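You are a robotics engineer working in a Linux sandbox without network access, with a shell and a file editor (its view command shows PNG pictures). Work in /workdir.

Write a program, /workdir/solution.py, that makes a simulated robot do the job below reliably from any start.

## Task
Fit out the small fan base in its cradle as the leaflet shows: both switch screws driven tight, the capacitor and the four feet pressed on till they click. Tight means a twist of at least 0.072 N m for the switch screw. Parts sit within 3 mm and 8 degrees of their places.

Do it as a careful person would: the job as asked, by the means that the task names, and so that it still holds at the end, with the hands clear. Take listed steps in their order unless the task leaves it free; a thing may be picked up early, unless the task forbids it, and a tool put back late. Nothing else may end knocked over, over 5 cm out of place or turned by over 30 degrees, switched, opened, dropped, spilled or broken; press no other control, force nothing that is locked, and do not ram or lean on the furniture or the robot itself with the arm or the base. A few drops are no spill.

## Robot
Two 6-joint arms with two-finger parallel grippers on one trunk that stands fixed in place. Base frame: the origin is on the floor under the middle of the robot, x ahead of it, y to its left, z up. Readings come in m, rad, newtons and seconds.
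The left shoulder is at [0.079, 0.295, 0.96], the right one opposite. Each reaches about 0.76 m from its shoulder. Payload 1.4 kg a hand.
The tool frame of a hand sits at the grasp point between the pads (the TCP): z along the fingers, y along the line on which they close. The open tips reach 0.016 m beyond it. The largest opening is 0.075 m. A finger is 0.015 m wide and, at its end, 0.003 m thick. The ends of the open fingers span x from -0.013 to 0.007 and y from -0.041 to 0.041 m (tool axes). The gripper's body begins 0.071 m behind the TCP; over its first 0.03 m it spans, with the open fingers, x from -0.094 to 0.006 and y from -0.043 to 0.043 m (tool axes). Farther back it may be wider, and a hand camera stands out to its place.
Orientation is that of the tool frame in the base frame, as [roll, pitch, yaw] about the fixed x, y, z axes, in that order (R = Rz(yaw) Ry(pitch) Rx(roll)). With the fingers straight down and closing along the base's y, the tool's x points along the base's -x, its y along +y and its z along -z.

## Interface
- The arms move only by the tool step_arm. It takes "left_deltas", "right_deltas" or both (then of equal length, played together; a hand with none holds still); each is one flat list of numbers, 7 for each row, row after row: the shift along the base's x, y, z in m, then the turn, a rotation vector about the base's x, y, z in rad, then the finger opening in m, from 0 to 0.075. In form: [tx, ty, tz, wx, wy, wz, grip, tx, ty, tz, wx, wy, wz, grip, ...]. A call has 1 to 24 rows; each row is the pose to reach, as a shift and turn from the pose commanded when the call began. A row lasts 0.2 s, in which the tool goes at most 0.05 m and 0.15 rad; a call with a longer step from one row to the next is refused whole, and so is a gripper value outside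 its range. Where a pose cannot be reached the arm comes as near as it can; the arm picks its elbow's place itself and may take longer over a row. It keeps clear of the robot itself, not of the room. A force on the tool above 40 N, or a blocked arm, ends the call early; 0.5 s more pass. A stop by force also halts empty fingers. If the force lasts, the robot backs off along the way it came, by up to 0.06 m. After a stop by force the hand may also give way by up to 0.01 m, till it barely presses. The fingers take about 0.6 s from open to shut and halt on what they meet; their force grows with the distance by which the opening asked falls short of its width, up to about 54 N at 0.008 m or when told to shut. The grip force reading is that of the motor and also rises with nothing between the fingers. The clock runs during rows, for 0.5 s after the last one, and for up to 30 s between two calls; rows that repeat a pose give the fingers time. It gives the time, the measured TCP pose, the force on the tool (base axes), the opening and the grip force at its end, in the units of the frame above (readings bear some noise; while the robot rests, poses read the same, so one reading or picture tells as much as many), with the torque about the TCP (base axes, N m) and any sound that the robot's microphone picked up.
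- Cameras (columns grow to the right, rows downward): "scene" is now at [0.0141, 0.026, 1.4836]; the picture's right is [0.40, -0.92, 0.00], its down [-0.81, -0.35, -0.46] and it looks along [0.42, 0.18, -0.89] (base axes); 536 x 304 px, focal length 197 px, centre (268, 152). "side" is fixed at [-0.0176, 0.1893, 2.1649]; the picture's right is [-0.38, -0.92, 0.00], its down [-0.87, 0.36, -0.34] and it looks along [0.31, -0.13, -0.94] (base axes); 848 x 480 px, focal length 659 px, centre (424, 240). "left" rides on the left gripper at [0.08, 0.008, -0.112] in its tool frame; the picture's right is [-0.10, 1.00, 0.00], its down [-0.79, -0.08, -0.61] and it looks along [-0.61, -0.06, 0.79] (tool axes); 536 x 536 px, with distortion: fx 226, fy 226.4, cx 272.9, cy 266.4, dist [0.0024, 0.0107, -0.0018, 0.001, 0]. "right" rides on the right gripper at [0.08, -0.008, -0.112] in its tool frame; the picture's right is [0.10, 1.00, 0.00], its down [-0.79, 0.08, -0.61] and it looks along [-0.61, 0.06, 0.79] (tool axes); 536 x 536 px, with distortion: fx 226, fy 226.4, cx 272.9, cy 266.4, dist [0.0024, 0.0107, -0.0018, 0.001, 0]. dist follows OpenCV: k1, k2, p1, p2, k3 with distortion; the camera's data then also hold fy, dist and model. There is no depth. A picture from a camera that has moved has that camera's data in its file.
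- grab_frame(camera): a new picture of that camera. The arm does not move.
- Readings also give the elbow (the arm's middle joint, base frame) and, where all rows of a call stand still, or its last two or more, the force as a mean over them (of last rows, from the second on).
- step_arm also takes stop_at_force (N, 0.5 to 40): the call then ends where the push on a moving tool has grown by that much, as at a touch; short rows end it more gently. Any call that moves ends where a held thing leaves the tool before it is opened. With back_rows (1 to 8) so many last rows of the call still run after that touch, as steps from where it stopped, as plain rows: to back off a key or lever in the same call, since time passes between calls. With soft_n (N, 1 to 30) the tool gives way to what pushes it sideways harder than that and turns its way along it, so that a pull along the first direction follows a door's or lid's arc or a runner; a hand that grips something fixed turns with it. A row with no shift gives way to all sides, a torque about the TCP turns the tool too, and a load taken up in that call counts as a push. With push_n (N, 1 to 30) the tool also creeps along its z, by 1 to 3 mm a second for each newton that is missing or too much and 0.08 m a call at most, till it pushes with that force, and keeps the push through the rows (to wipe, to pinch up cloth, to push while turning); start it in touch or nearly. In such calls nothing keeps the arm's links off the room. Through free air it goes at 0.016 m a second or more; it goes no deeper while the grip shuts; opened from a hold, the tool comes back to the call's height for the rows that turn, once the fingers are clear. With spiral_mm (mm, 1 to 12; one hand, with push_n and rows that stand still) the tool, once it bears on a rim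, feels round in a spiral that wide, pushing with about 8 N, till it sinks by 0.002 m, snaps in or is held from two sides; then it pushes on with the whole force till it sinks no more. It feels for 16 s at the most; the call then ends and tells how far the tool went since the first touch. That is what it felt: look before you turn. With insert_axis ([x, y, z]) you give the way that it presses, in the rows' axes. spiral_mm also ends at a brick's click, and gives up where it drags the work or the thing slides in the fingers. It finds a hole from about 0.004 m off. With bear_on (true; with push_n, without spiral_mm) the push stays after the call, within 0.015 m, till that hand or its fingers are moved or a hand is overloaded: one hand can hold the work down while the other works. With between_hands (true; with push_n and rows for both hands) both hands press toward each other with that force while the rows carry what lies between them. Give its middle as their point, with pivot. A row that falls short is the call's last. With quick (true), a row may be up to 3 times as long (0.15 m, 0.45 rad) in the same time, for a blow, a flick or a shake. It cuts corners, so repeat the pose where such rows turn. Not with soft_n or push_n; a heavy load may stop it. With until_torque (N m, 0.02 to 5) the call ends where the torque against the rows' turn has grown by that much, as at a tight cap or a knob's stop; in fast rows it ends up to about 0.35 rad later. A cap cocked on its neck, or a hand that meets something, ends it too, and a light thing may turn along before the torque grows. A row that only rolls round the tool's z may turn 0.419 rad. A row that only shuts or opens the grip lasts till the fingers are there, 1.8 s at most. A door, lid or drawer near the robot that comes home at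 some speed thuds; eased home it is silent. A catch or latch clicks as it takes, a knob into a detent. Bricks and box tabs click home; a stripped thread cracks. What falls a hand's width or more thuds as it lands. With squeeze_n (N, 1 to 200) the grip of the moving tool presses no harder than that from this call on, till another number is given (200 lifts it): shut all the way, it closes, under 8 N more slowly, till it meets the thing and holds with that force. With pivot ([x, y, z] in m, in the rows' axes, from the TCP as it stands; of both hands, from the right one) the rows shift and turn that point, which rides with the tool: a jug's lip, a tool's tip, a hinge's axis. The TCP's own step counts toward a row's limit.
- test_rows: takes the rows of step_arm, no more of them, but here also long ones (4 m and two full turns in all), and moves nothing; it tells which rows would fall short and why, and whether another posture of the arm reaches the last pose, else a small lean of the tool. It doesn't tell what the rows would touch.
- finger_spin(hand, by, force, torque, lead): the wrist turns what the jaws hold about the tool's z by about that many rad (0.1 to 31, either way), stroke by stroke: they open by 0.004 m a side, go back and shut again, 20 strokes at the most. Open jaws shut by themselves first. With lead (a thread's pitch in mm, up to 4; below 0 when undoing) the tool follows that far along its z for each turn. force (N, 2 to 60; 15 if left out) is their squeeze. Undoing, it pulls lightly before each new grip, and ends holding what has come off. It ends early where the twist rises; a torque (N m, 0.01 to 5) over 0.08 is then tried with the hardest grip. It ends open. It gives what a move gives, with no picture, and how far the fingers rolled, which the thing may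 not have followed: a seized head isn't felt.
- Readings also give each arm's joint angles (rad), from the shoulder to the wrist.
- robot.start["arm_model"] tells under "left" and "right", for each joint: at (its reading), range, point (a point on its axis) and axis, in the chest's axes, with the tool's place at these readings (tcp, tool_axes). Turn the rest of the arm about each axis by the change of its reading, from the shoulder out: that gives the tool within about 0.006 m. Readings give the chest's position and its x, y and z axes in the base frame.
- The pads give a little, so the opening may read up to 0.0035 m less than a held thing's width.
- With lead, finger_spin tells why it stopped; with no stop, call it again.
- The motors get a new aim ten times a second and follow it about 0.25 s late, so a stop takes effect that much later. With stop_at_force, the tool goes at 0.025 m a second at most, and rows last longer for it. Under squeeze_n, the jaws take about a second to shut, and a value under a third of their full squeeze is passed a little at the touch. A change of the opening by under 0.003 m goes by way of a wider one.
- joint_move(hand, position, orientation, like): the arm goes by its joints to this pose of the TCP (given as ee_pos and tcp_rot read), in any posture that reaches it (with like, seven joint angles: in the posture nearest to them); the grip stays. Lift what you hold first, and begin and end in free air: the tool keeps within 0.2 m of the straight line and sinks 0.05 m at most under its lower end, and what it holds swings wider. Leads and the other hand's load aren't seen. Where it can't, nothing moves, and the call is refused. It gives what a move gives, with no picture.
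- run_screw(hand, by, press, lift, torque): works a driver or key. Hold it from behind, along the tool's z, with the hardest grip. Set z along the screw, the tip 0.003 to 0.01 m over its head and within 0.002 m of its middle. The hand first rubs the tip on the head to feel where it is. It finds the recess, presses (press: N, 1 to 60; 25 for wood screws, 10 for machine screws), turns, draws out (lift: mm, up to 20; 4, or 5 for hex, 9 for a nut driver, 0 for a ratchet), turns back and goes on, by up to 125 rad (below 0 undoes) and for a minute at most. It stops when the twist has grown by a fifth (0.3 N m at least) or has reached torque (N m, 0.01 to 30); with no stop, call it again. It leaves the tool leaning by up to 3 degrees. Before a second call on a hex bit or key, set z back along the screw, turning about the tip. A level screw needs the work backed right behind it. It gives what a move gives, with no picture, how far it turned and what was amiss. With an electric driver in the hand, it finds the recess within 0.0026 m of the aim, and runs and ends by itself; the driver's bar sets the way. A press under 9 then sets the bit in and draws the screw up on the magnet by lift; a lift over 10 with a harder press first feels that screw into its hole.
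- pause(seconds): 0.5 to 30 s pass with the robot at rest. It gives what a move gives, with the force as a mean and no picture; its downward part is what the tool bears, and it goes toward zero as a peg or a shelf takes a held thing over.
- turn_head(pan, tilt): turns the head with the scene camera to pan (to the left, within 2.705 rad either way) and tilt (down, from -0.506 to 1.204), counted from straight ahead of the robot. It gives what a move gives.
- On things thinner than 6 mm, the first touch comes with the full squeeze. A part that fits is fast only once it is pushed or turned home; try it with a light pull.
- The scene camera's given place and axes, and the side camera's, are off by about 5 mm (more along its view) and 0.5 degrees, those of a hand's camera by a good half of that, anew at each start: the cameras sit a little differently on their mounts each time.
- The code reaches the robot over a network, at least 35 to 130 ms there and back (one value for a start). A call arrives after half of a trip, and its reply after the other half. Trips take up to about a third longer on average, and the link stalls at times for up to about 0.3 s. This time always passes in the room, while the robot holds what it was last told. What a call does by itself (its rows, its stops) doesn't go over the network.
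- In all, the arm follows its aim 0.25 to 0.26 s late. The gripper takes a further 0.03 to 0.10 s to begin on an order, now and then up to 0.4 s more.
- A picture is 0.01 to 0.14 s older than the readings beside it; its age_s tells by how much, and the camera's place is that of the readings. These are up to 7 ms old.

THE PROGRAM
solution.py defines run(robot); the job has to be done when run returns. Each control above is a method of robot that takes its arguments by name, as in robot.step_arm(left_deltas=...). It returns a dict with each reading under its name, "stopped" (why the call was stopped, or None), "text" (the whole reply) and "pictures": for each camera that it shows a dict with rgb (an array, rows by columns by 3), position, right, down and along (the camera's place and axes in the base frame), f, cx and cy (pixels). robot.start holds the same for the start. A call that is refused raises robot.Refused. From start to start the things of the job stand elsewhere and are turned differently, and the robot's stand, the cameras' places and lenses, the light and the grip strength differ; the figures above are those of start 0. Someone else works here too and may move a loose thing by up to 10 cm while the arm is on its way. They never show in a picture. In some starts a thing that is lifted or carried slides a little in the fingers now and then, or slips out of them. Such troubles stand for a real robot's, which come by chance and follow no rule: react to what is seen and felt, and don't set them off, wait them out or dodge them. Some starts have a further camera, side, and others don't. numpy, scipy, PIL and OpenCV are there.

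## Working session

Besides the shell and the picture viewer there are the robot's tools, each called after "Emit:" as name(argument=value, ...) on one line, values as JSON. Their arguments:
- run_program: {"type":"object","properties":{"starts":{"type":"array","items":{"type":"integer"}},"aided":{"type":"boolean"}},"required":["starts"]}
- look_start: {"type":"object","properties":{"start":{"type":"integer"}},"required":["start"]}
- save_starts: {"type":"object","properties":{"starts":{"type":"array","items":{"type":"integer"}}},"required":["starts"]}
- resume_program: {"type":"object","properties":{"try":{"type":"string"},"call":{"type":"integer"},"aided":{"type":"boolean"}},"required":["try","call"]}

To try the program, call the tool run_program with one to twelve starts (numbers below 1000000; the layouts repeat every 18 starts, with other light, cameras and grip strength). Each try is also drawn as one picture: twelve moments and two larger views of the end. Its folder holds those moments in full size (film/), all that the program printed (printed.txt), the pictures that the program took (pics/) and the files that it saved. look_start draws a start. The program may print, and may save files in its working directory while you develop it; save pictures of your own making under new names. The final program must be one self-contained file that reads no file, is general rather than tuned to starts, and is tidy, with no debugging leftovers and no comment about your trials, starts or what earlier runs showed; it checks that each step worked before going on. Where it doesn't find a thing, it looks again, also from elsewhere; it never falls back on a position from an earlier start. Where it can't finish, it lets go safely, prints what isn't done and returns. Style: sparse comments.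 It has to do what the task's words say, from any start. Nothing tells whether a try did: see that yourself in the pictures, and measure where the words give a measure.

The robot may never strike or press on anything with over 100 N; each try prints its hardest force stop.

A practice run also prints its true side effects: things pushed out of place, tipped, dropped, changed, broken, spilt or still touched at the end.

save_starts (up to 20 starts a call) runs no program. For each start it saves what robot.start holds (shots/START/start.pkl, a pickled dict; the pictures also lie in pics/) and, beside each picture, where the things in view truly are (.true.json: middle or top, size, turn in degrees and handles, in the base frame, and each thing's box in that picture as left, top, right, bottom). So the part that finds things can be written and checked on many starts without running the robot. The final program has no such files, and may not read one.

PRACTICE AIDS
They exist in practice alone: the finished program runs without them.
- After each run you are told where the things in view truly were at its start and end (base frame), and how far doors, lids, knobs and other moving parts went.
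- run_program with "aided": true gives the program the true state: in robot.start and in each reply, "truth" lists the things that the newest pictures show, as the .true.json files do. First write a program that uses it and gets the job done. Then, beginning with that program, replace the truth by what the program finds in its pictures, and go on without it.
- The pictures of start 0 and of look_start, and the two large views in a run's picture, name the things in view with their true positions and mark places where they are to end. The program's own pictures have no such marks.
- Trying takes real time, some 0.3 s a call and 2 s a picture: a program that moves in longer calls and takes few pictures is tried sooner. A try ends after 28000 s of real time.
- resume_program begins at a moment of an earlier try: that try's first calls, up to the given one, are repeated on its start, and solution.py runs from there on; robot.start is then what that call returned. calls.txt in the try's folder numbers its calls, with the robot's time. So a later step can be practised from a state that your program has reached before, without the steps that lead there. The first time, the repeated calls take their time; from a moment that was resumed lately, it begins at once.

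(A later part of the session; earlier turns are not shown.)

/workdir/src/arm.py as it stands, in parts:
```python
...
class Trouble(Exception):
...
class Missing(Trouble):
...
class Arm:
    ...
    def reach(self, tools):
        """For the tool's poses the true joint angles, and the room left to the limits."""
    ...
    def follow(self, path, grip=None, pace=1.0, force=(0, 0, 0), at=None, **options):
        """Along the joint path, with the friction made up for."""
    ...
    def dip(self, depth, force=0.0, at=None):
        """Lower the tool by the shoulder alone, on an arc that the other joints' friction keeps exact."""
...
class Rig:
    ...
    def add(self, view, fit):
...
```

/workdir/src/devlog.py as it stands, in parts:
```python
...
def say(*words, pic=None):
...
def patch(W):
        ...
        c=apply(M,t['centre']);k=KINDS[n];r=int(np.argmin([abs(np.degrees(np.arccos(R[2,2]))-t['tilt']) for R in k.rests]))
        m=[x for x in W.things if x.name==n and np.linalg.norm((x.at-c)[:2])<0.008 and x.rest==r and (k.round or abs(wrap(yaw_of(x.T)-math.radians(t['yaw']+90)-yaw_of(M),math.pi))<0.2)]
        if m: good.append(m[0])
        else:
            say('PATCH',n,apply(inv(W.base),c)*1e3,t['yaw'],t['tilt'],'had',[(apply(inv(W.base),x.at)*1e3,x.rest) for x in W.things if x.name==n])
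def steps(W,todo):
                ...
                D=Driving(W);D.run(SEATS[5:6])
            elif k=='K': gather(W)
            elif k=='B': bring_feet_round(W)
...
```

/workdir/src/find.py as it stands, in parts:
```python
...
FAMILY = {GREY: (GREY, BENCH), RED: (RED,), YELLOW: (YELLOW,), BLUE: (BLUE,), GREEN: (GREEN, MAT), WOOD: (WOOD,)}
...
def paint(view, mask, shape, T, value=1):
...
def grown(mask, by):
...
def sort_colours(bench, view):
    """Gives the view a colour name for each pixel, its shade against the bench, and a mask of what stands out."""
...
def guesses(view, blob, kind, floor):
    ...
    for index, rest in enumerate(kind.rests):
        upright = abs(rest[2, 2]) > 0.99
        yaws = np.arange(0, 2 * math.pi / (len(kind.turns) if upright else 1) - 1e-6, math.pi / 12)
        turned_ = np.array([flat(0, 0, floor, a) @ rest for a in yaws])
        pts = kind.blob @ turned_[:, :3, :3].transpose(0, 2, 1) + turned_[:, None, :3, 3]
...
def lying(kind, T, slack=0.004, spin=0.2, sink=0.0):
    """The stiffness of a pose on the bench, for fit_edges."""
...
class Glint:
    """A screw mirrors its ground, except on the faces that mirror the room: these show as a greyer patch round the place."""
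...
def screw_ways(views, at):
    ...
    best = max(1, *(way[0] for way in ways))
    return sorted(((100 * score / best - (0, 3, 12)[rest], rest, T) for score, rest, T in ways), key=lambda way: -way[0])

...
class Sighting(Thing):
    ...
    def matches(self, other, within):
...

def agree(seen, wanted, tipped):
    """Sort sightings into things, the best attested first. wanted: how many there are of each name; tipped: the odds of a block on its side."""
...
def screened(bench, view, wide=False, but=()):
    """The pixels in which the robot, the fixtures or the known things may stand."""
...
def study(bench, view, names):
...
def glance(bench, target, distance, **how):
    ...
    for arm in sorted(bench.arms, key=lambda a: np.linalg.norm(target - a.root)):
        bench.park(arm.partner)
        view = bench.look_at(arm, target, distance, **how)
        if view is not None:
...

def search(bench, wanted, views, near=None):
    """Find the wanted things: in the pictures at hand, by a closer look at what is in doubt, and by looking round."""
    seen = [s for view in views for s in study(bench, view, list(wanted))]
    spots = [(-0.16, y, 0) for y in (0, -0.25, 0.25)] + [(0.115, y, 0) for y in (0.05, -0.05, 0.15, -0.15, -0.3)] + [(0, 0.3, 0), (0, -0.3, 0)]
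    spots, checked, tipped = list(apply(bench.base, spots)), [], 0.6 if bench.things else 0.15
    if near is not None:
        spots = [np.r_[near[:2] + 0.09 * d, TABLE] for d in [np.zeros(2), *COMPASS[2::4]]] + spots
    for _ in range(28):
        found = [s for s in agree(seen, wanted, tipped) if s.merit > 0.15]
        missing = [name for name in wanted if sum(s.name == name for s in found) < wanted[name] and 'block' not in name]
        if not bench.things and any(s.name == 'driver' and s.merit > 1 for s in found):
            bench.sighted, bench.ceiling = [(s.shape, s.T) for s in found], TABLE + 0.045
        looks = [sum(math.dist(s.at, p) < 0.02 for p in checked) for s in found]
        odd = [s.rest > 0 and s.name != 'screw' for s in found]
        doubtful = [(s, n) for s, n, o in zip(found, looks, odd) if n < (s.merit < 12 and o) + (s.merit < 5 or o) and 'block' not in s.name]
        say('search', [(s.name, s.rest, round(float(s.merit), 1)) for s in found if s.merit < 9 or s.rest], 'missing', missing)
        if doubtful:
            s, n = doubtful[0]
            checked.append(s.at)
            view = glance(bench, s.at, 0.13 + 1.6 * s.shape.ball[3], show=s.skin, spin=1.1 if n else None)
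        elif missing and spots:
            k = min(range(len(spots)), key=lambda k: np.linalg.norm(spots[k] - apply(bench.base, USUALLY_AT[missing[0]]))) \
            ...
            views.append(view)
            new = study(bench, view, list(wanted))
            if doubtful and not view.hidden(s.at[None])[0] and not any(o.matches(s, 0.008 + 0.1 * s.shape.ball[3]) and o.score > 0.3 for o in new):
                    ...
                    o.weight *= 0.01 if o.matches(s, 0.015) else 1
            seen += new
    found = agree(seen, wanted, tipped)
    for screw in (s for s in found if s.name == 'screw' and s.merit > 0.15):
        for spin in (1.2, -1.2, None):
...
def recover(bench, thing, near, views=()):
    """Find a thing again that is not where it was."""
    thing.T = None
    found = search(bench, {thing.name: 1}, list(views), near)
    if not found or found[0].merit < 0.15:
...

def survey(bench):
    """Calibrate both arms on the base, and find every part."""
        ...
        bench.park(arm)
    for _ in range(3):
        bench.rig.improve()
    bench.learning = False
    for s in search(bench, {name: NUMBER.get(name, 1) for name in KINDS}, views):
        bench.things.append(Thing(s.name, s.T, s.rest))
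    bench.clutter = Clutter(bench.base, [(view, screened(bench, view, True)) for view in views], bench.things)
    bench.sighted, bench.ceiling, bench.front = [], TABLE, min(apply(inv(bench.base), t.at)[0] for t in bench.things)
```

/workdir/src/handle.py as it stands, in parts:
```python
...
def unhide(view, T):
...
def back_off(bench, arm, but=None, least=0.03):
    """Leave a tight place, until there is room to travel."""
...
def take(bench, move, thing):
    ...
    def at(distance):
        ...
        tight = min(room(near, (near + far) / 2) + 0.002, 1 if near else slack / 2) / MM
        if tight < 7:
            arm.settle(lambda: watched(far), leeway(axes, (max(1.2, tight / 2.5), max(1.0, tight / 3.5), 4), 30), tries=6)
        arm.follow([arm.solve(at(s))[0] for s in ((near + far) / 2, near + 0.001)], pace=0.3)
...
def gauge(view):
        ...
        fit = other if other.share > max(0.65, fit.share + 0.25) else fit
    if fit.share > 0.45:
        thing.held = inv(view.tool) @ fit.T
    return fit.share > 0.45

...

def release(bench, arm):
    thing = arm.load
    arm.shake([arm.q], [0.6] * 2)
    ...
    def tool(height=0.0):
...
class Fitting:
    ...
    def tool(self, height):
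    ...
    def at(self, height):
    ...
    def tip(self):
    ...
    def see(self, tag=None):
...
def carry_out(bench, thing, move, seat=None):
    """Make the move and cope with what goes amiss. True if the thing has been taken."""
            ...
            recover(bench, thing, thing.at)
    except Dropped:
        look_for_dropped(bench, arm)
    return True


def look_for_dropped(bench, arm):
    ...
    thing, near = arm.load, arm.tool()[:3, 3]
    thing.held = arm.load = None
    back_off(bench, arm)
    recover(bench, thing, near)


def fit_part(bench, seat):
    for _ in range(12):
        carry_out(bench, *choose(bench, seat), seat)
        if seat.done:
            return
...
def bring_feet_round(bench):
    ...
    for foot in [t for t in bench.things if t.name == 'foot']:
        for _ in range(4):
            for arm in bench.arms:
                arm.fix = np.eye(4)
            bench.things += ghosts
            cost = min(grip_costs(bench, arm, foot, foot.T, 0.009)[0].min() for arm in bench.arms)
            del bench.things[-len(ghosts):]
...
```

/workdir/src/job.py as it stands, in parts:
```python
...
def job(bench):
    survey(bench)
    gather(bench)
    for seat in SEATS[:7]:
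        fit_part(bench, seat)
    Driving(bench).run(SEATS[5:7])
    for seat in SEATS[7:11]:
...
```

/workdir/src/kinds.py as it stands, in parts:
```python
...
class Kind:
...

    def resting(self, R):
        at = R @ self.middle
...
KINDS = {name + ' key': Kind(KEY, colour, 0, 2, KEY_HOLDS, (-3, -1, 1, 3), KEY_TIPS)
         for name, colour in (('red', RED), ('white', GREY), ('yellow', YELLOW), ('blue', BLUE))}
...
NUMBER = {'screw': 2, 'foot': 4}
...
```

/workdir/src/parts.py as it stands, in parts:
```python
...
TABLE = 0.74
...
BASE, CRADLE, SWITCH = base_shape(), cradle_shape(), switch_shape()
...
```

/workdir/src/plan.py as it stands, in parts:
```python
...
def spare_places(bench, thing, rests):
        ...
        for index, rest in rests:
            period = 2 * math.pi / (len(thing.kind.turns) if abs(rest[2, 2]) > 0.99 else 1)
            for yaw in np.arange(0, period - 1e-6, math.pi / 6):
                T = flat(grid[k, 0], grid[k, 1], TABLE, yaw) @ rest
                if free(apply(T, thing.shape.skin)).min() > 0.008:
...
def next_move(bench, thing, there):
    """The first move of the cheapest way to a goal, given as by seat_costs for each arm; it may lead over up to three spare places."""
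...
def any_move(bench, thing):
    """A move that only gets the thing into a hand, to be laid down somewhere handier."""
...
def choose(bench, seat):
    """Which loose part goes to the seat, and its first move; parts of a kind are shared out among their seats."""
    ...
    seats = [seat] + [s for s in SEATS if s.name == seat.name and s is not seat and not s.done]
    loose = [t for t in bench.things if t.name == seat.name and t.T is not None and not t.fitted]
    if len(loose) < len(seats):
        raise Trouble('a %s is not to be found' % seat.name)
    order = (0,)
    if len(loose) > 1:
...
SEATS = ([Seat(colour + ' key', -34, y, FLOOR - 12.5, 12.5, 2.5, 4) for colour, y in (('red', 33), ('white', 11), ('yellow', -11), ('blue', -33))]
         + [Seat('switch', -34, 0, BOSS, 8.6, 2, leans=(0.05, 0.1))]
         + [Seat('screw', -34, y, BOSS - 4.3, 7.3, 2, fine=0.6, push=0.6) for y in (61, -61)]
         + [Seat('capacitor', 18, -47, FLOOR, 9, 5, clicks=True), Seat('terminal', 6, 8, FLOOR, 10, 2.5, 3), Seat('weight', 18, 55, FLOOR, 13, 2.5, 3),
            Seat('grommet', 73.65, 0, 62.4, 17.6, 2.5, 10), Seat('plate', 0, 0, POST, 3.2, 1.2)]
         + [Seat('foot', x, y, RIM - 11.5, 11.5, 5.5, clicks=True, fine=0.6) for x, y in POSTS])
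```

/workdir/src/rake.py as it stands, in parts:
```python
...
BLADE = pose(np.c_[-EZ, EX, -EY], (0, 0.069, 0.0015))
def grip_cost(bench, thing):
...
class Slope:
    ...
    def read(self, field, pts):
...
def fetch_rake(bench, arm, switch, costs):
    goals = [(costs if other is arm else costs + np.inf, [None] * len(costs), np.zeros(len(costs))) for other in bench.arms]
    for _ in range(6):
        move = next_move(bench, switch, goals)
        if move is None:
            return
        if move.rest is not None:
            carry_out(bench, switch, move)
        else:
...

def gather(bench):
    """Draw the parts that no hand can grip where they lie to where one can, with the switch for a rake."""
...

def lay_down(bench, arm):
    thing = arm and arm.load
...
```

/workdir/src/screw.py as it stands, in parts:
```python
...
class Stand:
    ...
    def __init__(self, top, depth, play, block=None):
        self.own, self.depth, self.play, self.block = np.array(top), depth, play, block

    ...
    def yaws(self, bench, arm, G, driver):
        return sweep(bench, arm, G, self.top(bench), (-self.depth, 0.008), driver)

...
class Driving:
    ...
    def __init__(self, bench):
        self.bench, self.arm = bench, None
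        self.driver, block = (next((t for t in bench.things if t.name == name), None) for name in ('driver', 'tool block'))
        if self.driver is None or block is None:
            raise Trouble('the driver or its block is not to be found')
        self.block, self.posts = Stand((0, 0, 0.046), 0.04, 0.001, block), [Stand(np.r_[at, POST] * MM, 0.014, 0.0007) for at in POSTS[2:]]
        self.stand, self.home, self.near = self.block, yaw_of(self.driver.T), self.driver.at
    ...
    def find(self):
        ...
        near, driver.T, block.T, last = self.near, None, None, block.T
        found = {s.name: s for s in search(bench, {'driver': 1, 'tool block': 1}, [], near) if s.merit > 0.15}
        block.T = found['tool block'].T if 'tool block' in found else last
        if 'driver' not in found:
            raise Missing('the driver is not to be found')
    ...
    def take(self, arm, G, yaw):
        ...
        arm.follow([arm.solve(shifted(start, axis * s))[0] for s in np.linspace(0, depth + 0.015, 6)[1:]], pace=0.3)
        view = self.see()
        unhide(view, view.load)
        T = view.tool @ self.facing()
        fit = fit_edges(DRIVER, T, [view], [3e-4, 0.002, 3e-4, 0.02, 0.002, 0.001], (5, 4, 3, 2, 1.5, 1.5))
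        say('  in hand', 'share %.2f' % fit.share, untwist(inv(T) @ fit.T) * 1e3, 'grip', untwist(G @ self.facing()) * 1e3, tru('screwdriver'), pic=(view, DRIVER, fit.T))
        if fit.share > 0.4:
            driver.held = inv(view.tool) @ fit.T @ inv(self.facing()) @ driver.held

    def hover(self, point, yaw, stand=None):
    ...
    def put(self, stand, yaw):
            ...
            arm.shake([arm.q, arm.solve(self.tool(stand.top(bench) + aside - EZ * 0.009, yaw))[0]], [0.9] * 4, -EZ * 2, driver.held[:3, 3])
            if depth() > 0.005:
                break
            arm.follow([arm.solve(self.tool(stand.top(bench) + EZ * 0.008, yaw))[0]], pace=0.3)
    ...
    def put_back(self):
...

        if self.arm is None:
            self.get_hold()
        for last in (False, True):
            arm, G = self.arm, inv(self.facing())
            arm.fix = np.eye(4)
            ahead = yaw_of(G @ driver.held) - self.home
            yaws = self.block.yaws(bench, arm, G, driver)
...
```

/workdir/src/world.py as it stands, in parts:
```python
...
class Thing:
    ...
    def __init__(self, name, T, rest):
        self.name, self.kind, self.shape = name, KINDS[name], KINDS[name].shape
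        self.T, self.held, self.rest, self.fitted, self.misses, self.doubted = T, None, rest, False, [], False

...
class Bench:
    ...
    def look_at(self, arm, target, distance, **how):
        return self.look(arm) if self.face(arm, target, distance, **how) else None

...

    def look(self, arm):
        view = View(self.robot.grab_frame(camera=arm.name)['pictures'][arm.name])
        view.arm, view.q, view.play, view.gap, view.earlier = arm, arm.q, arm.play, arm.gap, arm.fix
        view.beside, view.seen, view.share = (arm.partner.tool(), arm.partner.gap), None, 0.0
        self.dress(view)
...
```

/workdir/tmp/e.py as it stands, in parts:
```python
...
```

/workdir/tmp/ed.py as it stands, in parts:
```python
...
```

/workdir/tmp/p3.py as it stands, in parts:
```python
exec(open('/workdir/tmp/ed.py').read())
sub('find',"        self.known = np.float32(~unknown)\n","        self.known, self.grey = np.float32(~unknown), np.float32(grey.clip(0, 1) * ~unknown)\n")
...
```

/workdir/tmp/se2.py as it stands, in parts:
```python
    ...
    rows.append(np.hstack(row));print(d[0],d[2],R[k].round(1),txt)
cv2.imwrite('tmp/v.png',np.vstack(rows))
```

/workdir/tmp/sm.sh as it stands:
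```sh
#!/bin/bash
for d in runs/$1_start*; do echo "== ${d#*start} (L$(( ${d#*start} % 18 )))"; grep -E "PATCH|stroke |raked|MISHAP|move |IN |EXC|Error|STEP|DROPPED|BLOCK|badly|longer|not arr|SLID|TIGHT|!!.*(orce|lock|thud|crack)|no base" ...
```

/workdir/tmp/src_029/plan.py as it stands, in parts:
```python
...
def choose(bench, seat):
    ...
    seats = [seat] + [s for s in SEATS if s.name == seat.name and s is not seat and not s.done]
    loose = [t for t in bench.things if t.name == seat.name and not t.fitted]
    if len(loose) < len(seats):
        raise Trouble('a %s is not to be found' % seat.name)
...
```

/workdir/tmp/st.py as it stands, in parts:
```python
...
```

```bash
cd /workdir && grep "PATCH screw" runs/03[012]_*/log.txt | sed 's/array//g;s/runs\///;s/\/log.txt//' | cut -c1-200; head -12 runs/032_start121/log.txt | cut -c1-250
```

```text
032_start111:85 182s PATCH screw [  27. -181.    8.] -126.0 0 had [(([-189.8, -331.6,    8. ]), 0), (([  27.3, -182.6,    8. ]), 2)]
032_start114:48 95s PATCH screw [  27. -254.    8.] 177.0 0 had [(([  29.5, -254. ,    8. ]), 2), (([125.6, -70.9,   8. ]), 2)]
032_start114:48 95s PATCH screw [123. -72.   8.] 164.0 0 had [(([  29.5, -254. ,    8. ]), 2), (([125.6, -70.9,   8. ]), 2)]
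032_start115:58 122s PATCH screw [-235.  -23.    8.] -125.0 0 had [(([-238.9,  -20.4,    8. ]), 2), (([-216. , -180.9,    8. ]), 2)]
032_start115:58 122s PATCH screw [-218. -180.    8.] -150.0 0 had [(([-238.9,  -20.4,    8. ]), 2), (([-216. , -180.9,    8. ]), 2)]
032_start121:86 203s PATCH screw [ -82. -341.    8.] -90.0 0 had [(([108.3, -49.2,   3.9]), 1), (([ -83.8, -341.4,    8. ]), 2)]
032_start121:86 203s PATCH screw [107. -47.   8.] -166.0 0 had [(([108.3, -49.2,   3.9]), 1), (([ -83.8, -341.4,    8. ]), 2)]
032_start123:54 112s PATCH screw [-221. -185.    8.] 35.0 0 had [(([-219.8, -186.1,    8. ]), 2), (([ -69.5, -332.3,    8. ]), 0)]
45 89s search [('tool block', 0, 8.2), ('screw', 0, 7.9), ('red key', 0, 5.7), ('screw', 0, 1.8), ('capacitor', 0, 1.4), ('driver', 0, 1.2)] missing []
48 100s search [('screw', 0, 7.9), ('red key', 0, 5.7), ('screw', 0, 4.3), ('capacitor', 0, 1.4), ('driver', 0, 1.2)] missing []
50 104s search [('screw', 0, 7.9), ('red key', 0, 5.7), ('screw', 0, 4.3), ('driver', 0, 1.2)] missing ['capacitor']
53 114s search [('screw', 0, 7.9), ('red key', 0, 5.7), ('screw', 0, 4.3), ('driver', 0, 1.7)] missing ['capacitor']
56 123s search [('screw', 0, 8.1), ('red key', 0, 5.7), ('screw', 0, 4.3), ('driver', 0, 1.7)] missing ['capacitor']
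59 131s search [('screw', 0, 8.4), ('red key', 0, 5.7), ('screw', 0, 4.3), ('driver', 0, 1.7)] missing ['capacitor']
62 140s search [('screw', 0, 8.4), ('screw', 0, 4.3), ('driver', 0, 1.7)] missing ['capacitor']
64 143s search [('screw', 0, 8.4), ('screw', 0, 5.9), ('driver', 0, 1.7)] missing ['capacitor']
66 145s search [('screw', 0, 8.4), ('screw', 0, 7.6), ('driver', 0, 1.7)] missing ['capacitor']
68 149s search [('screw', 0, 8.4), ('screw', 0, 7.6), ('driver', 0, 1.7)] missing ['capacitor']
72 160s search [('screw', 0, 8.4), ('screw', 0, 7.6), ('driver', 0, 1.7)] missing ['capacitor']
74 162s search [('screw', 0, 8.4), ('screw', 0, 7.6), ('driver', 0, 2.1)] missing ['capacitor']
```

```bash
cd /workdir && for r in runs/03[12]_*; do echo "$r: $(grep -a "block share\|stood\|MISHAP\|take driver\|EXC" $r/log.txt | awk '/block share/{printf "%s/%s ", $5,$7; next}{printf "[%s %s %s %s] ", $3,$4,$5,$6}')"; done | cut -c1-700
```

```text
runs/031_start90: 
runs/031_start93: 
runs/032_start108: [EXC the screw is] [EXC the screw is] 0.97/188 0.91/244 0.86/198 0.93/198 0.88/197 0.90/197 0.87/197 [take driver right off] 0.91/222 [stood deep 14.4 yaw] [take driver left off] [stood deep 17.1 yaw] [take driver right off] 0.97/171 0.92/153 0.95/148 0.95/152 0.96/152 0.96/149 0.93/183 0.90/183 [stood deep 24.1 yaw] 
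runs/032_start109: 0.92/234 0.98/245 0.97/220 0.96/213 [take driver left off] 0.98/212 1.00/21 0.95/65 0.95/61 0.95/61 0.98/58 0.96/71 1.00/52 0.94/69 0.97/70 0.95/63 0.97/58 0.97/58 1.00/77 0.99/76 0.97/74 0.96/68 1.00/75 1.00/74 0.99/74 0.43/60 0.98/52 0.94/69 0.94/143 0.97/168 0.97/168 [stood deep 39.9 yaw] 
runs/032_start111: [EXC the foot does] 
runs/032_start112: 0.89/241 0.98/210 0.21/178 0.97/218 0.97/215 0.44/251 0.48/218 0.98/245 0.98/244 [take driver left off] 0.91/245 0.00/82 0.01/118 0.00/153 0.00/153 0.00/144 0.17/242 0.19/189 [stood deep 90.1 yaw] 
runs/032_start113: 0.89/234 0.91/250 0.77/230 0.79/233 0.76/231 0.76/231 [take driver right off] 0.85/230 [stood deep 14.2 yaw] [take driver left off] 
runs/032_start114: [EXC the switch is] 
runs/032_start115: 
runs/032_start116: 0.90/237 0.99/198 0.97/196 0.98/195 [take driver right off] 0.97/198 [stood deep 13.8 yaw] [take driver left off] [stood deep 15.9 yaw] [take driver right off] 0.97/126 0.97/152 0.99/148 0.97/151 0.97/148 0.97/148 0.98/148 0.99/194 0.96/200 [stood deep 42.9 yaw] 
runs/032_start119: [EXC the foot is] 
runs/032_start121: 
runs/032_start123: [EXC the weight is] [EXC a weight is] [EXC a switch is] 
runs/032_start124: [EXC the screw is] [EXC a switch is] [EXC a screw is] [EXC the screw is] 0.94/232 0.99/248 0.87/250 0.86/218 0.87/246 [take driver right off] 0.91/245 0.91/134 0.83/167 0.85/162 0.85/160 0.85/160 0.85/160 0.86/160 0.85/160 0.97/193 0.97/217 0.96/239 0.93/243 [stood deep 40.5 yaw] 
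```

```bash
cd /workdir && cat > tmp/p4.py <<'E'
exec(open('/workdir/tmp/ed.py').read())
sub('find',"(0, 3, 12)[rest]","(0, 3, 16)[rest]")
sub('find',"def agree(seen",'''def outline_sightings(bench, view, name, around, again=True):
    """Slide the part's outline over the picture round a place, which also finds it where it touches something else."""
    kind, around, size = KINDS[name], np.r_[around[:2], TABLE + 0.01], 161
    if kind.shape.ball[3] > 0.08 or 'block' in name or not view.inside(view.project(around))[0]:
        return []
    if name == 'screw':
        glint = Glint(view, around, 0.04)
        starts = [flat(*around[:2], TABLE, k * math.pi / 4) @ kind.rests[k > 0] for k in range(9)]
        fit = max((glint.match(T, (0.03, 0.03, 0.0003)) for T in starts), key=lambda fit: fit.score)
        return [Sighting(name, 0, fit, min(0.6, fit.score / 30), view)]
    above = copy.copy(view)
    above.T, above.dist, above.c, above.f = pose(DOWN, view.T[:3, 3]), np.zeros(5), 0, np.full(2, (view.T[2, 3] - around[2]) / 0.0015)
    above.c = size // 2 - above.project(around)[0]
    pts = above.on_level(np.indices((size, size)).reshape(2, -1).T[:, ::-1], around[2])
    hidden, uv, options = screened(bench, view), np.float32(view.project(pts)).reshape(size, size, 2), []
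    own = view.odd & np.isin(view.colour, FAMILY[kind.colour])
    field = cv2.remap(np.float32(np.select([hidden, own, view.odd], [0, 1, -0.3], -1)), uv, None, cv2.INTER_LINEAR)
    for index, rest in enumerate(kind.rests):
        for yaw in kind.yaws(rest, math.pi / 12):
            T = flat(*around[:2], TABLE, yaw) @ rest
            inner = paint(above, np.zeros((size, size), np.uint8), kind.shape, T) > 0
            ring = grown(inner, 4) & ~grown(inner, 1)
            match = cv2.filter2D(field, -1, inner / inner.sum() - 0.8 * ring / ring.sum(), borderType=cv2.BORDER_CONSTANT)
            options.append((match.max() - 0.03 * (index > 0), index, shifted(T, pts[match.argmax()] - around)))
    options.sort(key=lambda option: -option[0])
    if again and options[0][0] > 0.8:
        return outline_sightings(bench, view, name, options[0][2][:3, 3], False)
    out = []
    for match, index, T in options[:6]:
        if match > 0.9:
            fit = fit_edges(kind.shape, T, [view], lying(kind, T), (5, 4, 3, 2, 1.5, 1.5))
            out.append(Sighting(name, index, fit, fit.share - 0.25 - 0.3 * max(0, 1.5 - match), view))
            out[-1].dbg = (fit.share, match)
    return out


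def agree(seen''')
sub('find',"""        upright = abs(rest[2, 2]) > 0.99
        yaws = np.arange(0, 2 * math.pi / (len(kind.turns) if upright else 1) - 1e-6, math.pi / 12)
""","""        yaws = kind.yaws(rest, math.pi / 12)
""")
sub('kinds',"    def resting(self, R):",'''    def yaws(self, rest, step):
        return np.arange(0, 2 * math.pi / (len(self.turns) if abs(rest[2, 2]) > 0.99 else 1) - 1e-6, step)

    def resting(self, R):''')
sub('plan',"""            period = 2 * math.pi / (len(thing.kind.turns) if abs(rest[2, 2]) > 0.99 else 1)
            for yaw in np.arange(0, period - 1e-6, math.pi / 6):
""","""            for yaw in thing.kind.yaws(rest, math.pi / 6):
""")
sub('world',"""        return self.look(arm) if self.face(arm, target, distance, **how) else None""","""        return self.look(arm, target) if self.face(arm, target, distance, **how) else None""")
sub('world',"    def look(self, arm):","    def look(self, arm, target=None):")
sub('world',"view.beside, view.seen, view.share = (arm.partner.tool(), arm.partner.gap), None, 0.0","view.beside, view.seen, view.share, view.target = (arm.partner.tool(), arm.partner.gap), None, 0.0, target")
sub('world',"self.T, self.held, self.rest, self.fitted, self.misses, self.doubted = T, None, rest, False, [], False","self.T, self.held, self.rest, self.fitted, self.misses, self.doubted, self.near = T, None, rest, False, [], False, None")
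redef('find',"def search(bench","    spots = [(-0.16, y",'''def search(bench, wanted, views, near=None):
    """Find the wanted things: in the pictures at hand, by a closer look at what is in doubt, and by looking round."""
    seen, slid = [], set()

    def likely(sightings):
        """The parts of other jobs lie farther out."""
        return [s for s in sightings for x, y, _ in [apply(inv(bench.base), s.at)]
                if -0.27 < x < 0.19 and -0.42 < y < 0.34 or near is not None and math.dist(s.at[:2], near[:2]) < 0.13]

    def stock():
        found = [s for s in agree(seen, wanted, tipped) if s.merit > 0.15]
        return found, [name for name in wanted if sum(s.name == name for s in found) < wanted[name] and 'block' not in name]

    def slide(view, name):
        around = near if view.target is None else view.target
        fresh = (view, name) not in slid and around is not None
        slid.add((view, name))
        return likely(outline_sightings(bench, view, name, around)) if fresh else []

    seen += likely(s for view in views for s in study(bench, view, list(wanted)))
''')
redef('find',"        found = [s for s in agree(seen, wanted, tipped) if s.merit > 0.15]\n        missing =","        if not bench.things and any",'''        seen += [s for view, name in itertools.product(views, stock()[1]) for s in slide(view, name)]
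        found, missing = stock()
''')
redef('find',"            new = study(bench, view, list(wanted))","            seen += new",'''            new = likely(study(bench, view, list(wanted)))
            if doubtful and not any(o.matches(s, 0.008 + 0.1 * s.shape.ball[3]) and o.score > 0.3 for o in new):
                new += slide(view, s.name)
                if not view.hidden(s.at[None])[0] and not any(o.matches(s, 0.008 + 0.1 * s.shape.ball[3]) and o.score > 0.3 for o in new):
                    for o in seen:
                        o.weight *= 0.01 if o.matches(s, 0.015) else 1
''')
sub('find',"""    found = agree(seen, wanted, tipped)
    for screw in (s for s in found if s.name == 'screw' and s.merit > 0.15):""","""    found = stock()[0]
    for screw in (s for s in found if s.name == 'screw'):""")
redef('find',"    thing.T = None\n    found = search","def survey",'''    thing.T, thing.near = None, near
    found = search(bench, {thing.name: 1}, list(views), near)
    if not found:
        raise Missing('the %s is not to be found' % thing.name)
    thing.T, thing.rest = found[0].T, found[0].rest


def seek_lost(bench, seats):
    for thing in bench.things:
        if thing.T is None and thing.held is None and any(seat.name == thing.name for seat in seats):
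            recover(bench, thing, thing.near)


''')
sub('find',"""    bench.sighted, bench.ceiling, bench.front = [], TABLE, min(apply(inv(bench.base), t.at)[0] for t in bench.things)
""","""    bench.sighted, bench.ceiling, bench.front = [], TABLE, min(apply(inv(bench.base), t.at)[0] for t in bench.things)
    for name in KINDS:
        bench.things += [Thing(name, None, 0) for _ in range(NUMBER.get(name, 1) - sum(t.name == name for t in bench.things))]
""")
sub('screw',"found = {s.name: s for s in search(bench, {'driver': 1, 'tool block': 1}, [], near) if s.merit > 0.15}\n        block.T = found['tool block'].T if 'tool block' in found else last\n",
 "found = {s.name: s for s in search(bench, {'driver': 1, 'tool block': 1}, [], near)}\n        block.T = found['tool block'].T if 'tool block' in found else last\n")
redef('screw',"        self.driver, block = (next","        self.block, self.posts =",'''        self.driver, block = (next(t for t in bench.things if t.name == name) for name in ('driver', 'tool block'))
        if self.driver.T is None:
            recover(bench, self.driver, None)
        if block.T is None:
            recover(bench, block, self.driver.at)
''')
# set_down, take, fit_part
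redef('handle',"    for _ in range(3):\n        before = arm.tool()[2, 3]\n        arm.dip(0.005)","    release(bench, arm)\n    thing.T, thing.rest = shifted",'''    for _ in range(3):
        before = arm.tool()[2, 3]
        arm.dip(0.005)
        bears = before - arm.tool()[2, 3] < 0.002
        if bears and before < tool(0.005)[2, 3]:
            break
    off = (arm.tool() - tool())[:3, 3]
    if np.linalg.norm(off[:2]) > 0.015 or off[2] > (0.02 if bears else 0.008):
        say('not set down', off * 1e3)
        back_off(bench, arm)
        return False
''')
sub('handle',"        if tight < 7:\n","        if tight < 7 and arm.reach(at(far))[1] > 0:\n")
sub('handle',"""        carry_out(bench, *choose(bench, seat), seat)
        if seat.done""","""        seek_lost(bench, [seat])
        with contextlib.suppress(Missing):
            carry_out(bench, *choose(bench, seat), seat)
        if seat.done""")
sub('plan',"""    loose = [t for t in bench.things if t.name == seat.name and t.T is not None and not t.fitted]
    if len(loose) < len(seats):
        raise Trouble('a %s is not to be found' % seat.name)
""","""    loose = [t for t in bench.things if t.name == seat.name and not t.fitted]
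""")
# rake
sub('rake',"""        move = next_move(bench, switch, goals)
        if move is None:
            return
        if move.rest is not None:
""","""        move = next_move(bench, switch, goals) or any_move(bench, switch)
        if move.rest is not None or move.cost < 0 or not move.direct:
""")
E
python tmp/p4.py; grep -n "^import\|^from" src/*.py; grep -n "class Move" -A6 src/plan.py
```

```text
src/devarm.py:1:import pickle, json, time
src/devlog.py:3:import pickle, time, traceback, os, base64, zlib
src/devlog.py:88:import sys
src/kin.py:1:import copy
src/kin.py:2:import functools
src/kin.py:3:import itertools
src/kin.py:4:import math
src/kin.py:6:import numpy as np
src/kin.py:7:import cv2
src/kin.py:8:from scipy import ndimage
src/kin.py:9:from scipy.linalg import block_diag
src/kin.py:10:from scipy.spatial import ConvexHull
src/kin.py:11:from scipy.spatial.distance import cdist
src/kin.py:12:from scipy.spatial.transform import Rotation
64:class Move:
65-    """One arm takes the thing by a grip and brings the tool to a pose; the thing lies in the rest, or is in its seat if that is None."""
66-
67-    def __init__(self, cost, arm, G, width, take, put=None, rest=None, drop=0.0):
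68-        self.cost, self.arm, self.G, self.width, self.take, self.put, self.rest, self.drop = cost, arm, G, width, take, put, rest, drop
69-        self.slack, self.room, self.rough = 0.009, 0.001, False
70-
```

```bash
cd /workdir && cat > tmp/p5.py <<'E'
exec(open('/workdir/tmp/ed.py').read())
sub('kin',"import copy\n","import contextlib\nimport copy\n")
redef('rake',"        move = next_move(bench, switch, goals) or","        else:\n            bench.park(arm.partner)",'''        move = next_move(bench, switch, goals)
        if move is None or move.rest is not None:
            carry_out(bench, switch, move or any_move(bench, switch))
''')
redef('rake',"def gather(bench):","def lay_down",'''def gather(bench, seats):
    """Draw the parts for these seats to where a hand can grip them, if none can where they lie. The switch serves as a rake."""
    switch = next(t for t in bench.things if t.shape is SWITCH)
    G, _, own = switch.kind.grips
    B = inv(BLADE) @ G
    costs = np.where((B[:, 2, 3] > 0.1) & (B[:, 1, 1] > 0.9) & (B[:, 0, 2] > 0), ((B[:, 2, 2] + 0.25) / 0.15) ** 2, np.inf)
    usual, holder = inv(G[(costs + own).argmin()]), None
    far = [t for t in bench.things if t is not switch and not t.fitted and any(t.name == seat.name for seat in SEATS)]
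    tries = dict.fromkeys(far, 0)

    def strokes(things):
        return [(stroke.cost + 3 * (arm is not holder) + 10 * slope.left, arm, stroke) for slope in [Slope(bench, t) for t in things]
                for arm in bench.arms for stroke in [best_stroke(bench, arm, switch.held if arm is holder else usual, slope)] if stroke]

    for _ in range(24):
        seek_lost(bench, [*seats, SEATS[4]])
        for arm in bench.arms:
            arm.fix = np.eye(4)
        far = [t for t in far if t.T is not None and tries[t] < 10 and grip_cost(bench, t) > (5 if tries[t] else 7)]
        due = [t for t in far if any(t.name == seat.name for seat in seats)]
        options = due and (strokes(due) or strokes([t for t in far if t not in due]))
        if not options:
            break
        _, arm, stroke = min(options, key=lambda option: option[0])
        say('stroke', stroke.thing.name, arm.name, 'cost %.1f' % stroke.cost, np.array(stroke.dbg), [t.name for t in far])
        tries[stroke.thing] += 1
        try:
            if arm is holder:
                rake(bench, arm, stroke)
            else:
                lay_down(bench, holder)
                fetch_rake(bench, arm, switch, costs)
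        except Dropped:
            look_for_dropped(bench, next(arm for arm in bench.arms if arm.load))
        except Missing:
            lay_down(bench, next((arm for arm in bench.arms if arm.load), None))
        holder = next((arm for arm in bench.arms if arm.load), None)
    lay_down(bench, holder)


''')
sub('handle',"""    thing.held = arm.load = None
    back_off(bench, arm)
    recover(bench, thing, near)""","""    thing.held = arm.load = None
    back_off(bench, arm)
    with contextlib.suppress(Missing):
        recover(bench, thing, near)""")
sub('handle',"""    except Dropped:
        look_for_dropped(bench, arm)
    return True""","""    except Dropped:
        look_for_dropped(bench, arm)
    except Missing:
        return False
    return True""")
sub('handle',"""        with contextlib.suppress(Missing):
            carry_out(bench, *choose(bench, seat), seat)
""","""        carry_out(bench, *choose(bench, seat), seat)
""")
sub('handle',"""        for _ in range(4):
            for arm in bench.arms:
                arm.fix = np.eye(4)
            bench.things += ghosts""","""        for _ in range(4):
            seek_lost(bench, SEATS[12:])
            for arm in bench.arms:
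                arm.fix = np.eye(4)
            bench.things += ghosts""")
sub('rake',"""    for _ in range(6):
        move = next_move""","""    for _ in range(6):
        seek_lost(bench, SEATS[4:5])
        move = next_move""")
sub('job',"""    gather(bench)
    for seat in SEATS[:7]:
        fit_part(bench, seat)
""","""    for seats, wanted in ((SEATS[:4], SEATS[:4]), (SEATS[4:7], SEATS[4:])):
        gather(bench, wanted)
        for seat in seats:
            fit_part(bench, seat)
""")
# driver
sub('screw',"(-self.depth, 0.008), driver)","(-self.depth, 0.012), driver)")
sub('screw',"        self.own, self.depth, self.play, self.block = np.array(top), depth, play, block","        self.own, self.depth, self.play, self.block, self.lost = np.array(top), depth, play, block, False")
sub('screw',"            if fit.share > 0.45:\n                self.block.T = fit.T\n","            self.lost = fit.count > 40 and fit.share < 0.35\n            if fit.share > 0.45:\n                self.block.T = fit.T\n")
sub('screw',"""        view = self.see()
        unhide(view, view.load)
        T = view.tool @ self.facing()""","""        view = self.see()
        for _ in range(3):
            short = (stand.top(bench) - self.tip())[2] + 0.005
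            if short > 0:
                arm.follow([bench.raised(arm, arm.q, short + 0.01)], pace=0.3)
                view = self.see()
        unhide(view, view.load)
        T = view.tool @ self.facing()""")
sub('screw',"            if depth() > 0.005:\n","            if 0.005 < depth() < 0.04 and not stand.lost:\n")
sub('screw',"""        if self.arm is None:
            self.get_hold()
        for last""","""        if self.arm is None:
            self.get_hold()
        block = self.block.block
        if bench.face(self.arm, block.at, 0.24, show=block.skin) and self.block.look(bench, self.arm) and self.block.lost:
            recover(bench, block, block.at)
        for last""")
sub('devlog',"elif k=='K': gather(W)","elif k=='K': gather(W,SEATS[:4])\n            elif k=='L': gather(W,SEATS[4:])")
sub('devlog',"for x in W.things if x.name==n and np","for x in W.things if x.name==n and x.T is not None and np")
sub('devlog',"for x in W.things if x.name==n])","for x in W.things if x.name==n and x.T is not None])")
E
python tmp/p5.py; ./build.sh src/devlog.py tmp/e.py; python tmp/names.py; cat build.sh; cat tmp/sm.sh
```

```text
undefined {'STATE'}
#!/bin/bash
cd /workdir; cat src/{kin,shape,see,parts,hand,kinds,arm,world}.py src/{find,plan,handle,rake,screw,job}.py "$@" > solution.py; python -c "import ast;ast.parse(open('solution.py').read())"
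#!/bin/bash
for d in runs/$1_start*; do echo "== ${d#*start} (L$(( ${d#*start} % 18 )))"; grep -E "PATCH|stroke |raked|MISHAP|move |IN |EXC|Error|STEP|DROPPED|BLOCK|badly|longer|not arr|SLID|TIGHT|!!.*(orce|lock|thud|crack)|no base" $d/log.txt | sed -E 's/ None 0.0 ?//; s/ real .*//; s/attempt //; s/cost //' | awk '{printf "%s %s", $1, ""; $1="";$2=""; printf "%s; ", substr($0,3,70)} END {print ""}'; done
```

```bash
cd /workdir && cat > tmp/m2.py <<'E'
exec(open('/workdir/tmp/pv.py').read())
import time
def test(run,name,first,last,around,gone=()):
    W=state(run,'survey');W.learning=False
    ts=[t for t in W.things if t.name==name];t=min(ts,key=lambda t:math.dist(apply(inv(W.base),t.at)[:2],np.array(around)*1e-3));t.T=None
    for o in W.things:
        if o.name in gone: o.T=None
    P=apply(W.base,np.r_[around,0]*1e-3);print(run,name)
    for n,v,tr in views(run,W,first,last):
        if v.arm.tint_doubt>0.2: sort_colours(W,v)
        t0=time.time();S=outline_sightings(W,v,name,P)
        if S:
            s=max(S,key=lambda s:s.score);print('  ',n,'rest',s.rest,'score %.2f share %.2f'%(s.score,s.share),np.round(getattr(s,'dbg',[0]),2),apply(inv(W.base),s.at)[:2]*1e3,'%.1fs'%(time.time()-t0))
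test('032_start123','weight',120,136,(120,-60),['switch'])
test('032_start124','screw',94,125,(138,-90),['switch'])
test('032_start121','capacitor',0,62,(-170,0))
test('032_start111','foot',0,60,(115,-50))
test('032_start115','foot',0,58,(100,-140))
E
python tmp/m2.py
```

```text
032_start123 weight
   122 rest 0 score 0.58 share 0.92 [0.9 1.2] [133.6 -69.5] 0.7s
   130 rest 2 score 0.10 share 0.48 [0.5 1.1] [125.3 -70.2] 0.7s
   132 rest 0 score 0.62 share 0.92 [0.9 1.3] [133.3 -69.7] 0.7s
032_start124 screw
   96 rest 0 score 0.44 share 0.65 [0] [127.8 -82.5] 0.1s
   101 rest 0 score 0.60 share 0.97 [0] [123.6 -78.5] 0.3s
   103 rest 0 score 0.60 share 0.85 [0] [124.2 -77.9] 0.1s
   107 rest 0 score 0.28 share 0.76 [0] [125.  -79.3] 0.2s
   109 rest 0 score 0.38 share 0.66 [0] [125.1 -80.1] 0.1s
   116 rest 0 score -0.00 share 0.20 [0] [138.4 -90.3] 0.1s
   122 rest 0 score 0.60 share 1.03 [0] [ 153.9 -113.4] 0.1s
032_start121 capacitor
   13 rest 1 score -0.11 share 0.30 [0.3 0.9] [-329.5 -145.7] 0.5s
   19 rest 0 score 0.63 share 0.91 [0.9 1.4] [-233.8   28.5] 0.6s
   31 rest 0 score 0.51 share 0.78 [0.8 1.4] [-233.6   28.5] 0.5s
   50 rest 0 score 0.56 share 0.91 [0.9 1.2] [-234.5   26.8] 0.6s
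   56 rest 0 score 0.09 share 0.48 [0.5 1. ] [-235.8   26.4] 0.5s
032_start111 foot
032_start115 foot
   10 rest 0 score 0.63 share 0.88 [0.9 1.5] [ 123.5 -149.2] 0.6s
   19 rest 0 score 0.63 share 0.97 [1.  1.2] [ 123.4 -149.4] 0.6s
   25 rest 0 score 0.62 share 0.87 [0.9 1.5] [ 123.2 -149. ] 0.6s
   32 rest 2 score -0.11 share 0.31 [0.3 0.9] [ 188.5 -257.7] 0.5s
   36 rest 2 score -0.15 share 0.25 [0.2 1. ] [  34.1 -273.4] 0.6s
   38 rest 0 score 0.67 share 0.94 [0.9 1.4] [ 118.4 -151.7] 0.6s
   42 rest 1 score 0.46 share 0.71 [0.7 1.5] [ 131.4 -150.8] 0.6s
   48 rest 2 score 0.23 share 0.66 [0.7 0.9] [  58.2 -158.2] 0.5s
   54 rest 2 score 0.58 share 0.83 [0.8 1.6] [ 123.1 -146.8] 0.5s
   58 rest 0 score 0.42 share 0.77 [0.8 1.1] [ 123.6 -147.3] 0.6s
```

```bash
cd /workdir && cat > tmp/m3.py <<'E'
exec(open('/workdir/tmp/pv.py').read())
run='032_start111';W=state(run,'survey');W.learning=False
P=apply(W.base,(0.103,-0.064,0.012));ims=[]
for n,v,tr in views(run,W,0,86):
    uv=v.project(P)[0]
    if v.inside(uv[None],20)[0] and apply(inv(v.T),P)[2]>0.05:
        h=screened(W,v);x,y=uv.astype(int);im=v.rgb[...,::-1].copy();im2=im.copy();im2[h]//=3
        c=np.vstack([cv2.resize(cv2.getRectSubPix(i,(70,70),(float(x),float(y))),(175,175)) for i in (im,im2)]);cv2.putText(c,'%d %d'%(n,v.hidden(P[None])[0]),(3,15),0,0.5,(0,0,255));ims.append(c)
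while len(ims)%8: ims.append(ims[0]*0)
cv2.imwrite('tmp/v.png',np.vstack([np.hstack(ims[k:k+8]) for k in range(0,min(len(ims),24),8)]))
E
python tmp/m3.py; head -20 runs/032_start111/log.txt | cut -c1-200
```

```text
43 76s search [('terminal', 0, 8.4), ('white key', 0, 7.8), ('plate', 0, 7.8), ('screw', 0, 6.3), ('grommet', 0, 5.5), ('screw', 0, 4.7), ('blue key', 0, 4.6), ('red key', 0, 2.2), ('driver', 0, 1.6)]
46 88s search [('screw', 0, 9.0), ('white key', 0, 7.8), ('plate', 0, 7.8), ('screw', 0, 6.3), ('grommet', 0, 5.5), ('blue key', 0, 4.6), ('red key', 0, 2.2), ('driver', 0, 1.6)] missing ['foot']
48 92s search [('screw', 0, 9.0), ('plate', 0, 7.8), ('grommet', 0, 6.5), ('screw', 0, 6.3), ('red key', 0, 2.8), ('driver', 0, 1.6)] missing ['foot']
50 94s search [('screw', 0, 9.0), ('plate', 0, 7.8), ('grommet', 0, 6.5), ('screw', 0, 6.3), ('red key', 0, 5.7), ('driver', 0, 1.6)] missing ['foot']
54 103s search [('screw', 0, 9.0), ('plate', 0, 7.8), ('driver', 0, 7.6), ('grommet', 0, 6.5), ('screw', 0, 6.3), ('red key', 0, 5.7)] missing ['foot']
58 114s search [('screw', 0, 9.0), ('plate', 0, 8.0), ('driver', 0, 7.6), ('screw', 2, 6.8), ('red key', 0, 6.7), ('grommet', 0, 6.5)] missing ['foot']
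61 122s search [('plate', 0, 8.0), ('driver', 0, 7.6), ('screw', 2, 6.8), ('red key', 0, 6.7), ('grommet', 0, 6.5)] missing ['foot']
64 129s search [('driver', 0, 7.6), ('screw', 2, 6.8), ('red key', 0, 6.7)] missing ['foot']
66 132s search [('driver', 0, 7.6), ('screw', 2, 6.8), ('red key', 0, 6.7)] missing ['foot']
70 145s search [('driver', 0, 7.6), ('screw', 2, 6.8), ('red key', 0, 6.7)] missing ['foot']
72 148s search [('driver', 0, 7.6), ('screw', 2, 6.8), ('red key', 0, 6.7)] missing ['foot']
76 160s search [('driver', 0, 7.6), ('screw', 2, 6.9), ('red key', 0, 6.7)] missing ['foot']
78 163s search [('driver', 0, 7.6), ('screw', 2, 7.4), ('red key', 0, 6.7)] missing ['foot']
82 174s search [('driver', 0, 7.6), ('screw', 2, 7.4), ('red key', 0, 6.7)] missing ['foot']
85 182s search [('screw', 2, 8.4), ('driver', 0, 7.6), ('red key', 0, 6.7)] missing ['foot']
85 182s screw ways 0 score 93 lead 15.8 [0. 0. 1.] [([0.542, -0.041, 0.748], -126.0, 0)]
85 182s screw ways 2 score 87 lead 8.4 [ 0.  0. -1.] [([0.542, -0.041, 0.748], -126.0, 0)]
85 182s PATCH screw [  27. -181.    8.] -126.0 0 had [(array([-189.8, -331.6,    8. ]), 0), (array([  27.3, -182.6,    8. ]), 2)]
85 182s PATCH foot [103. -64.  12.] 57.0 0 had [(array([  92.1, -245.9,   11.5]), 0), (array([-196.5, -102.2,   11.5]), 0), (array([ -50., -336.,   12.]), 0), (array([-104.6,  435.5,    8.6]), 1)]
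85 182s CHECKPOINT survey
```

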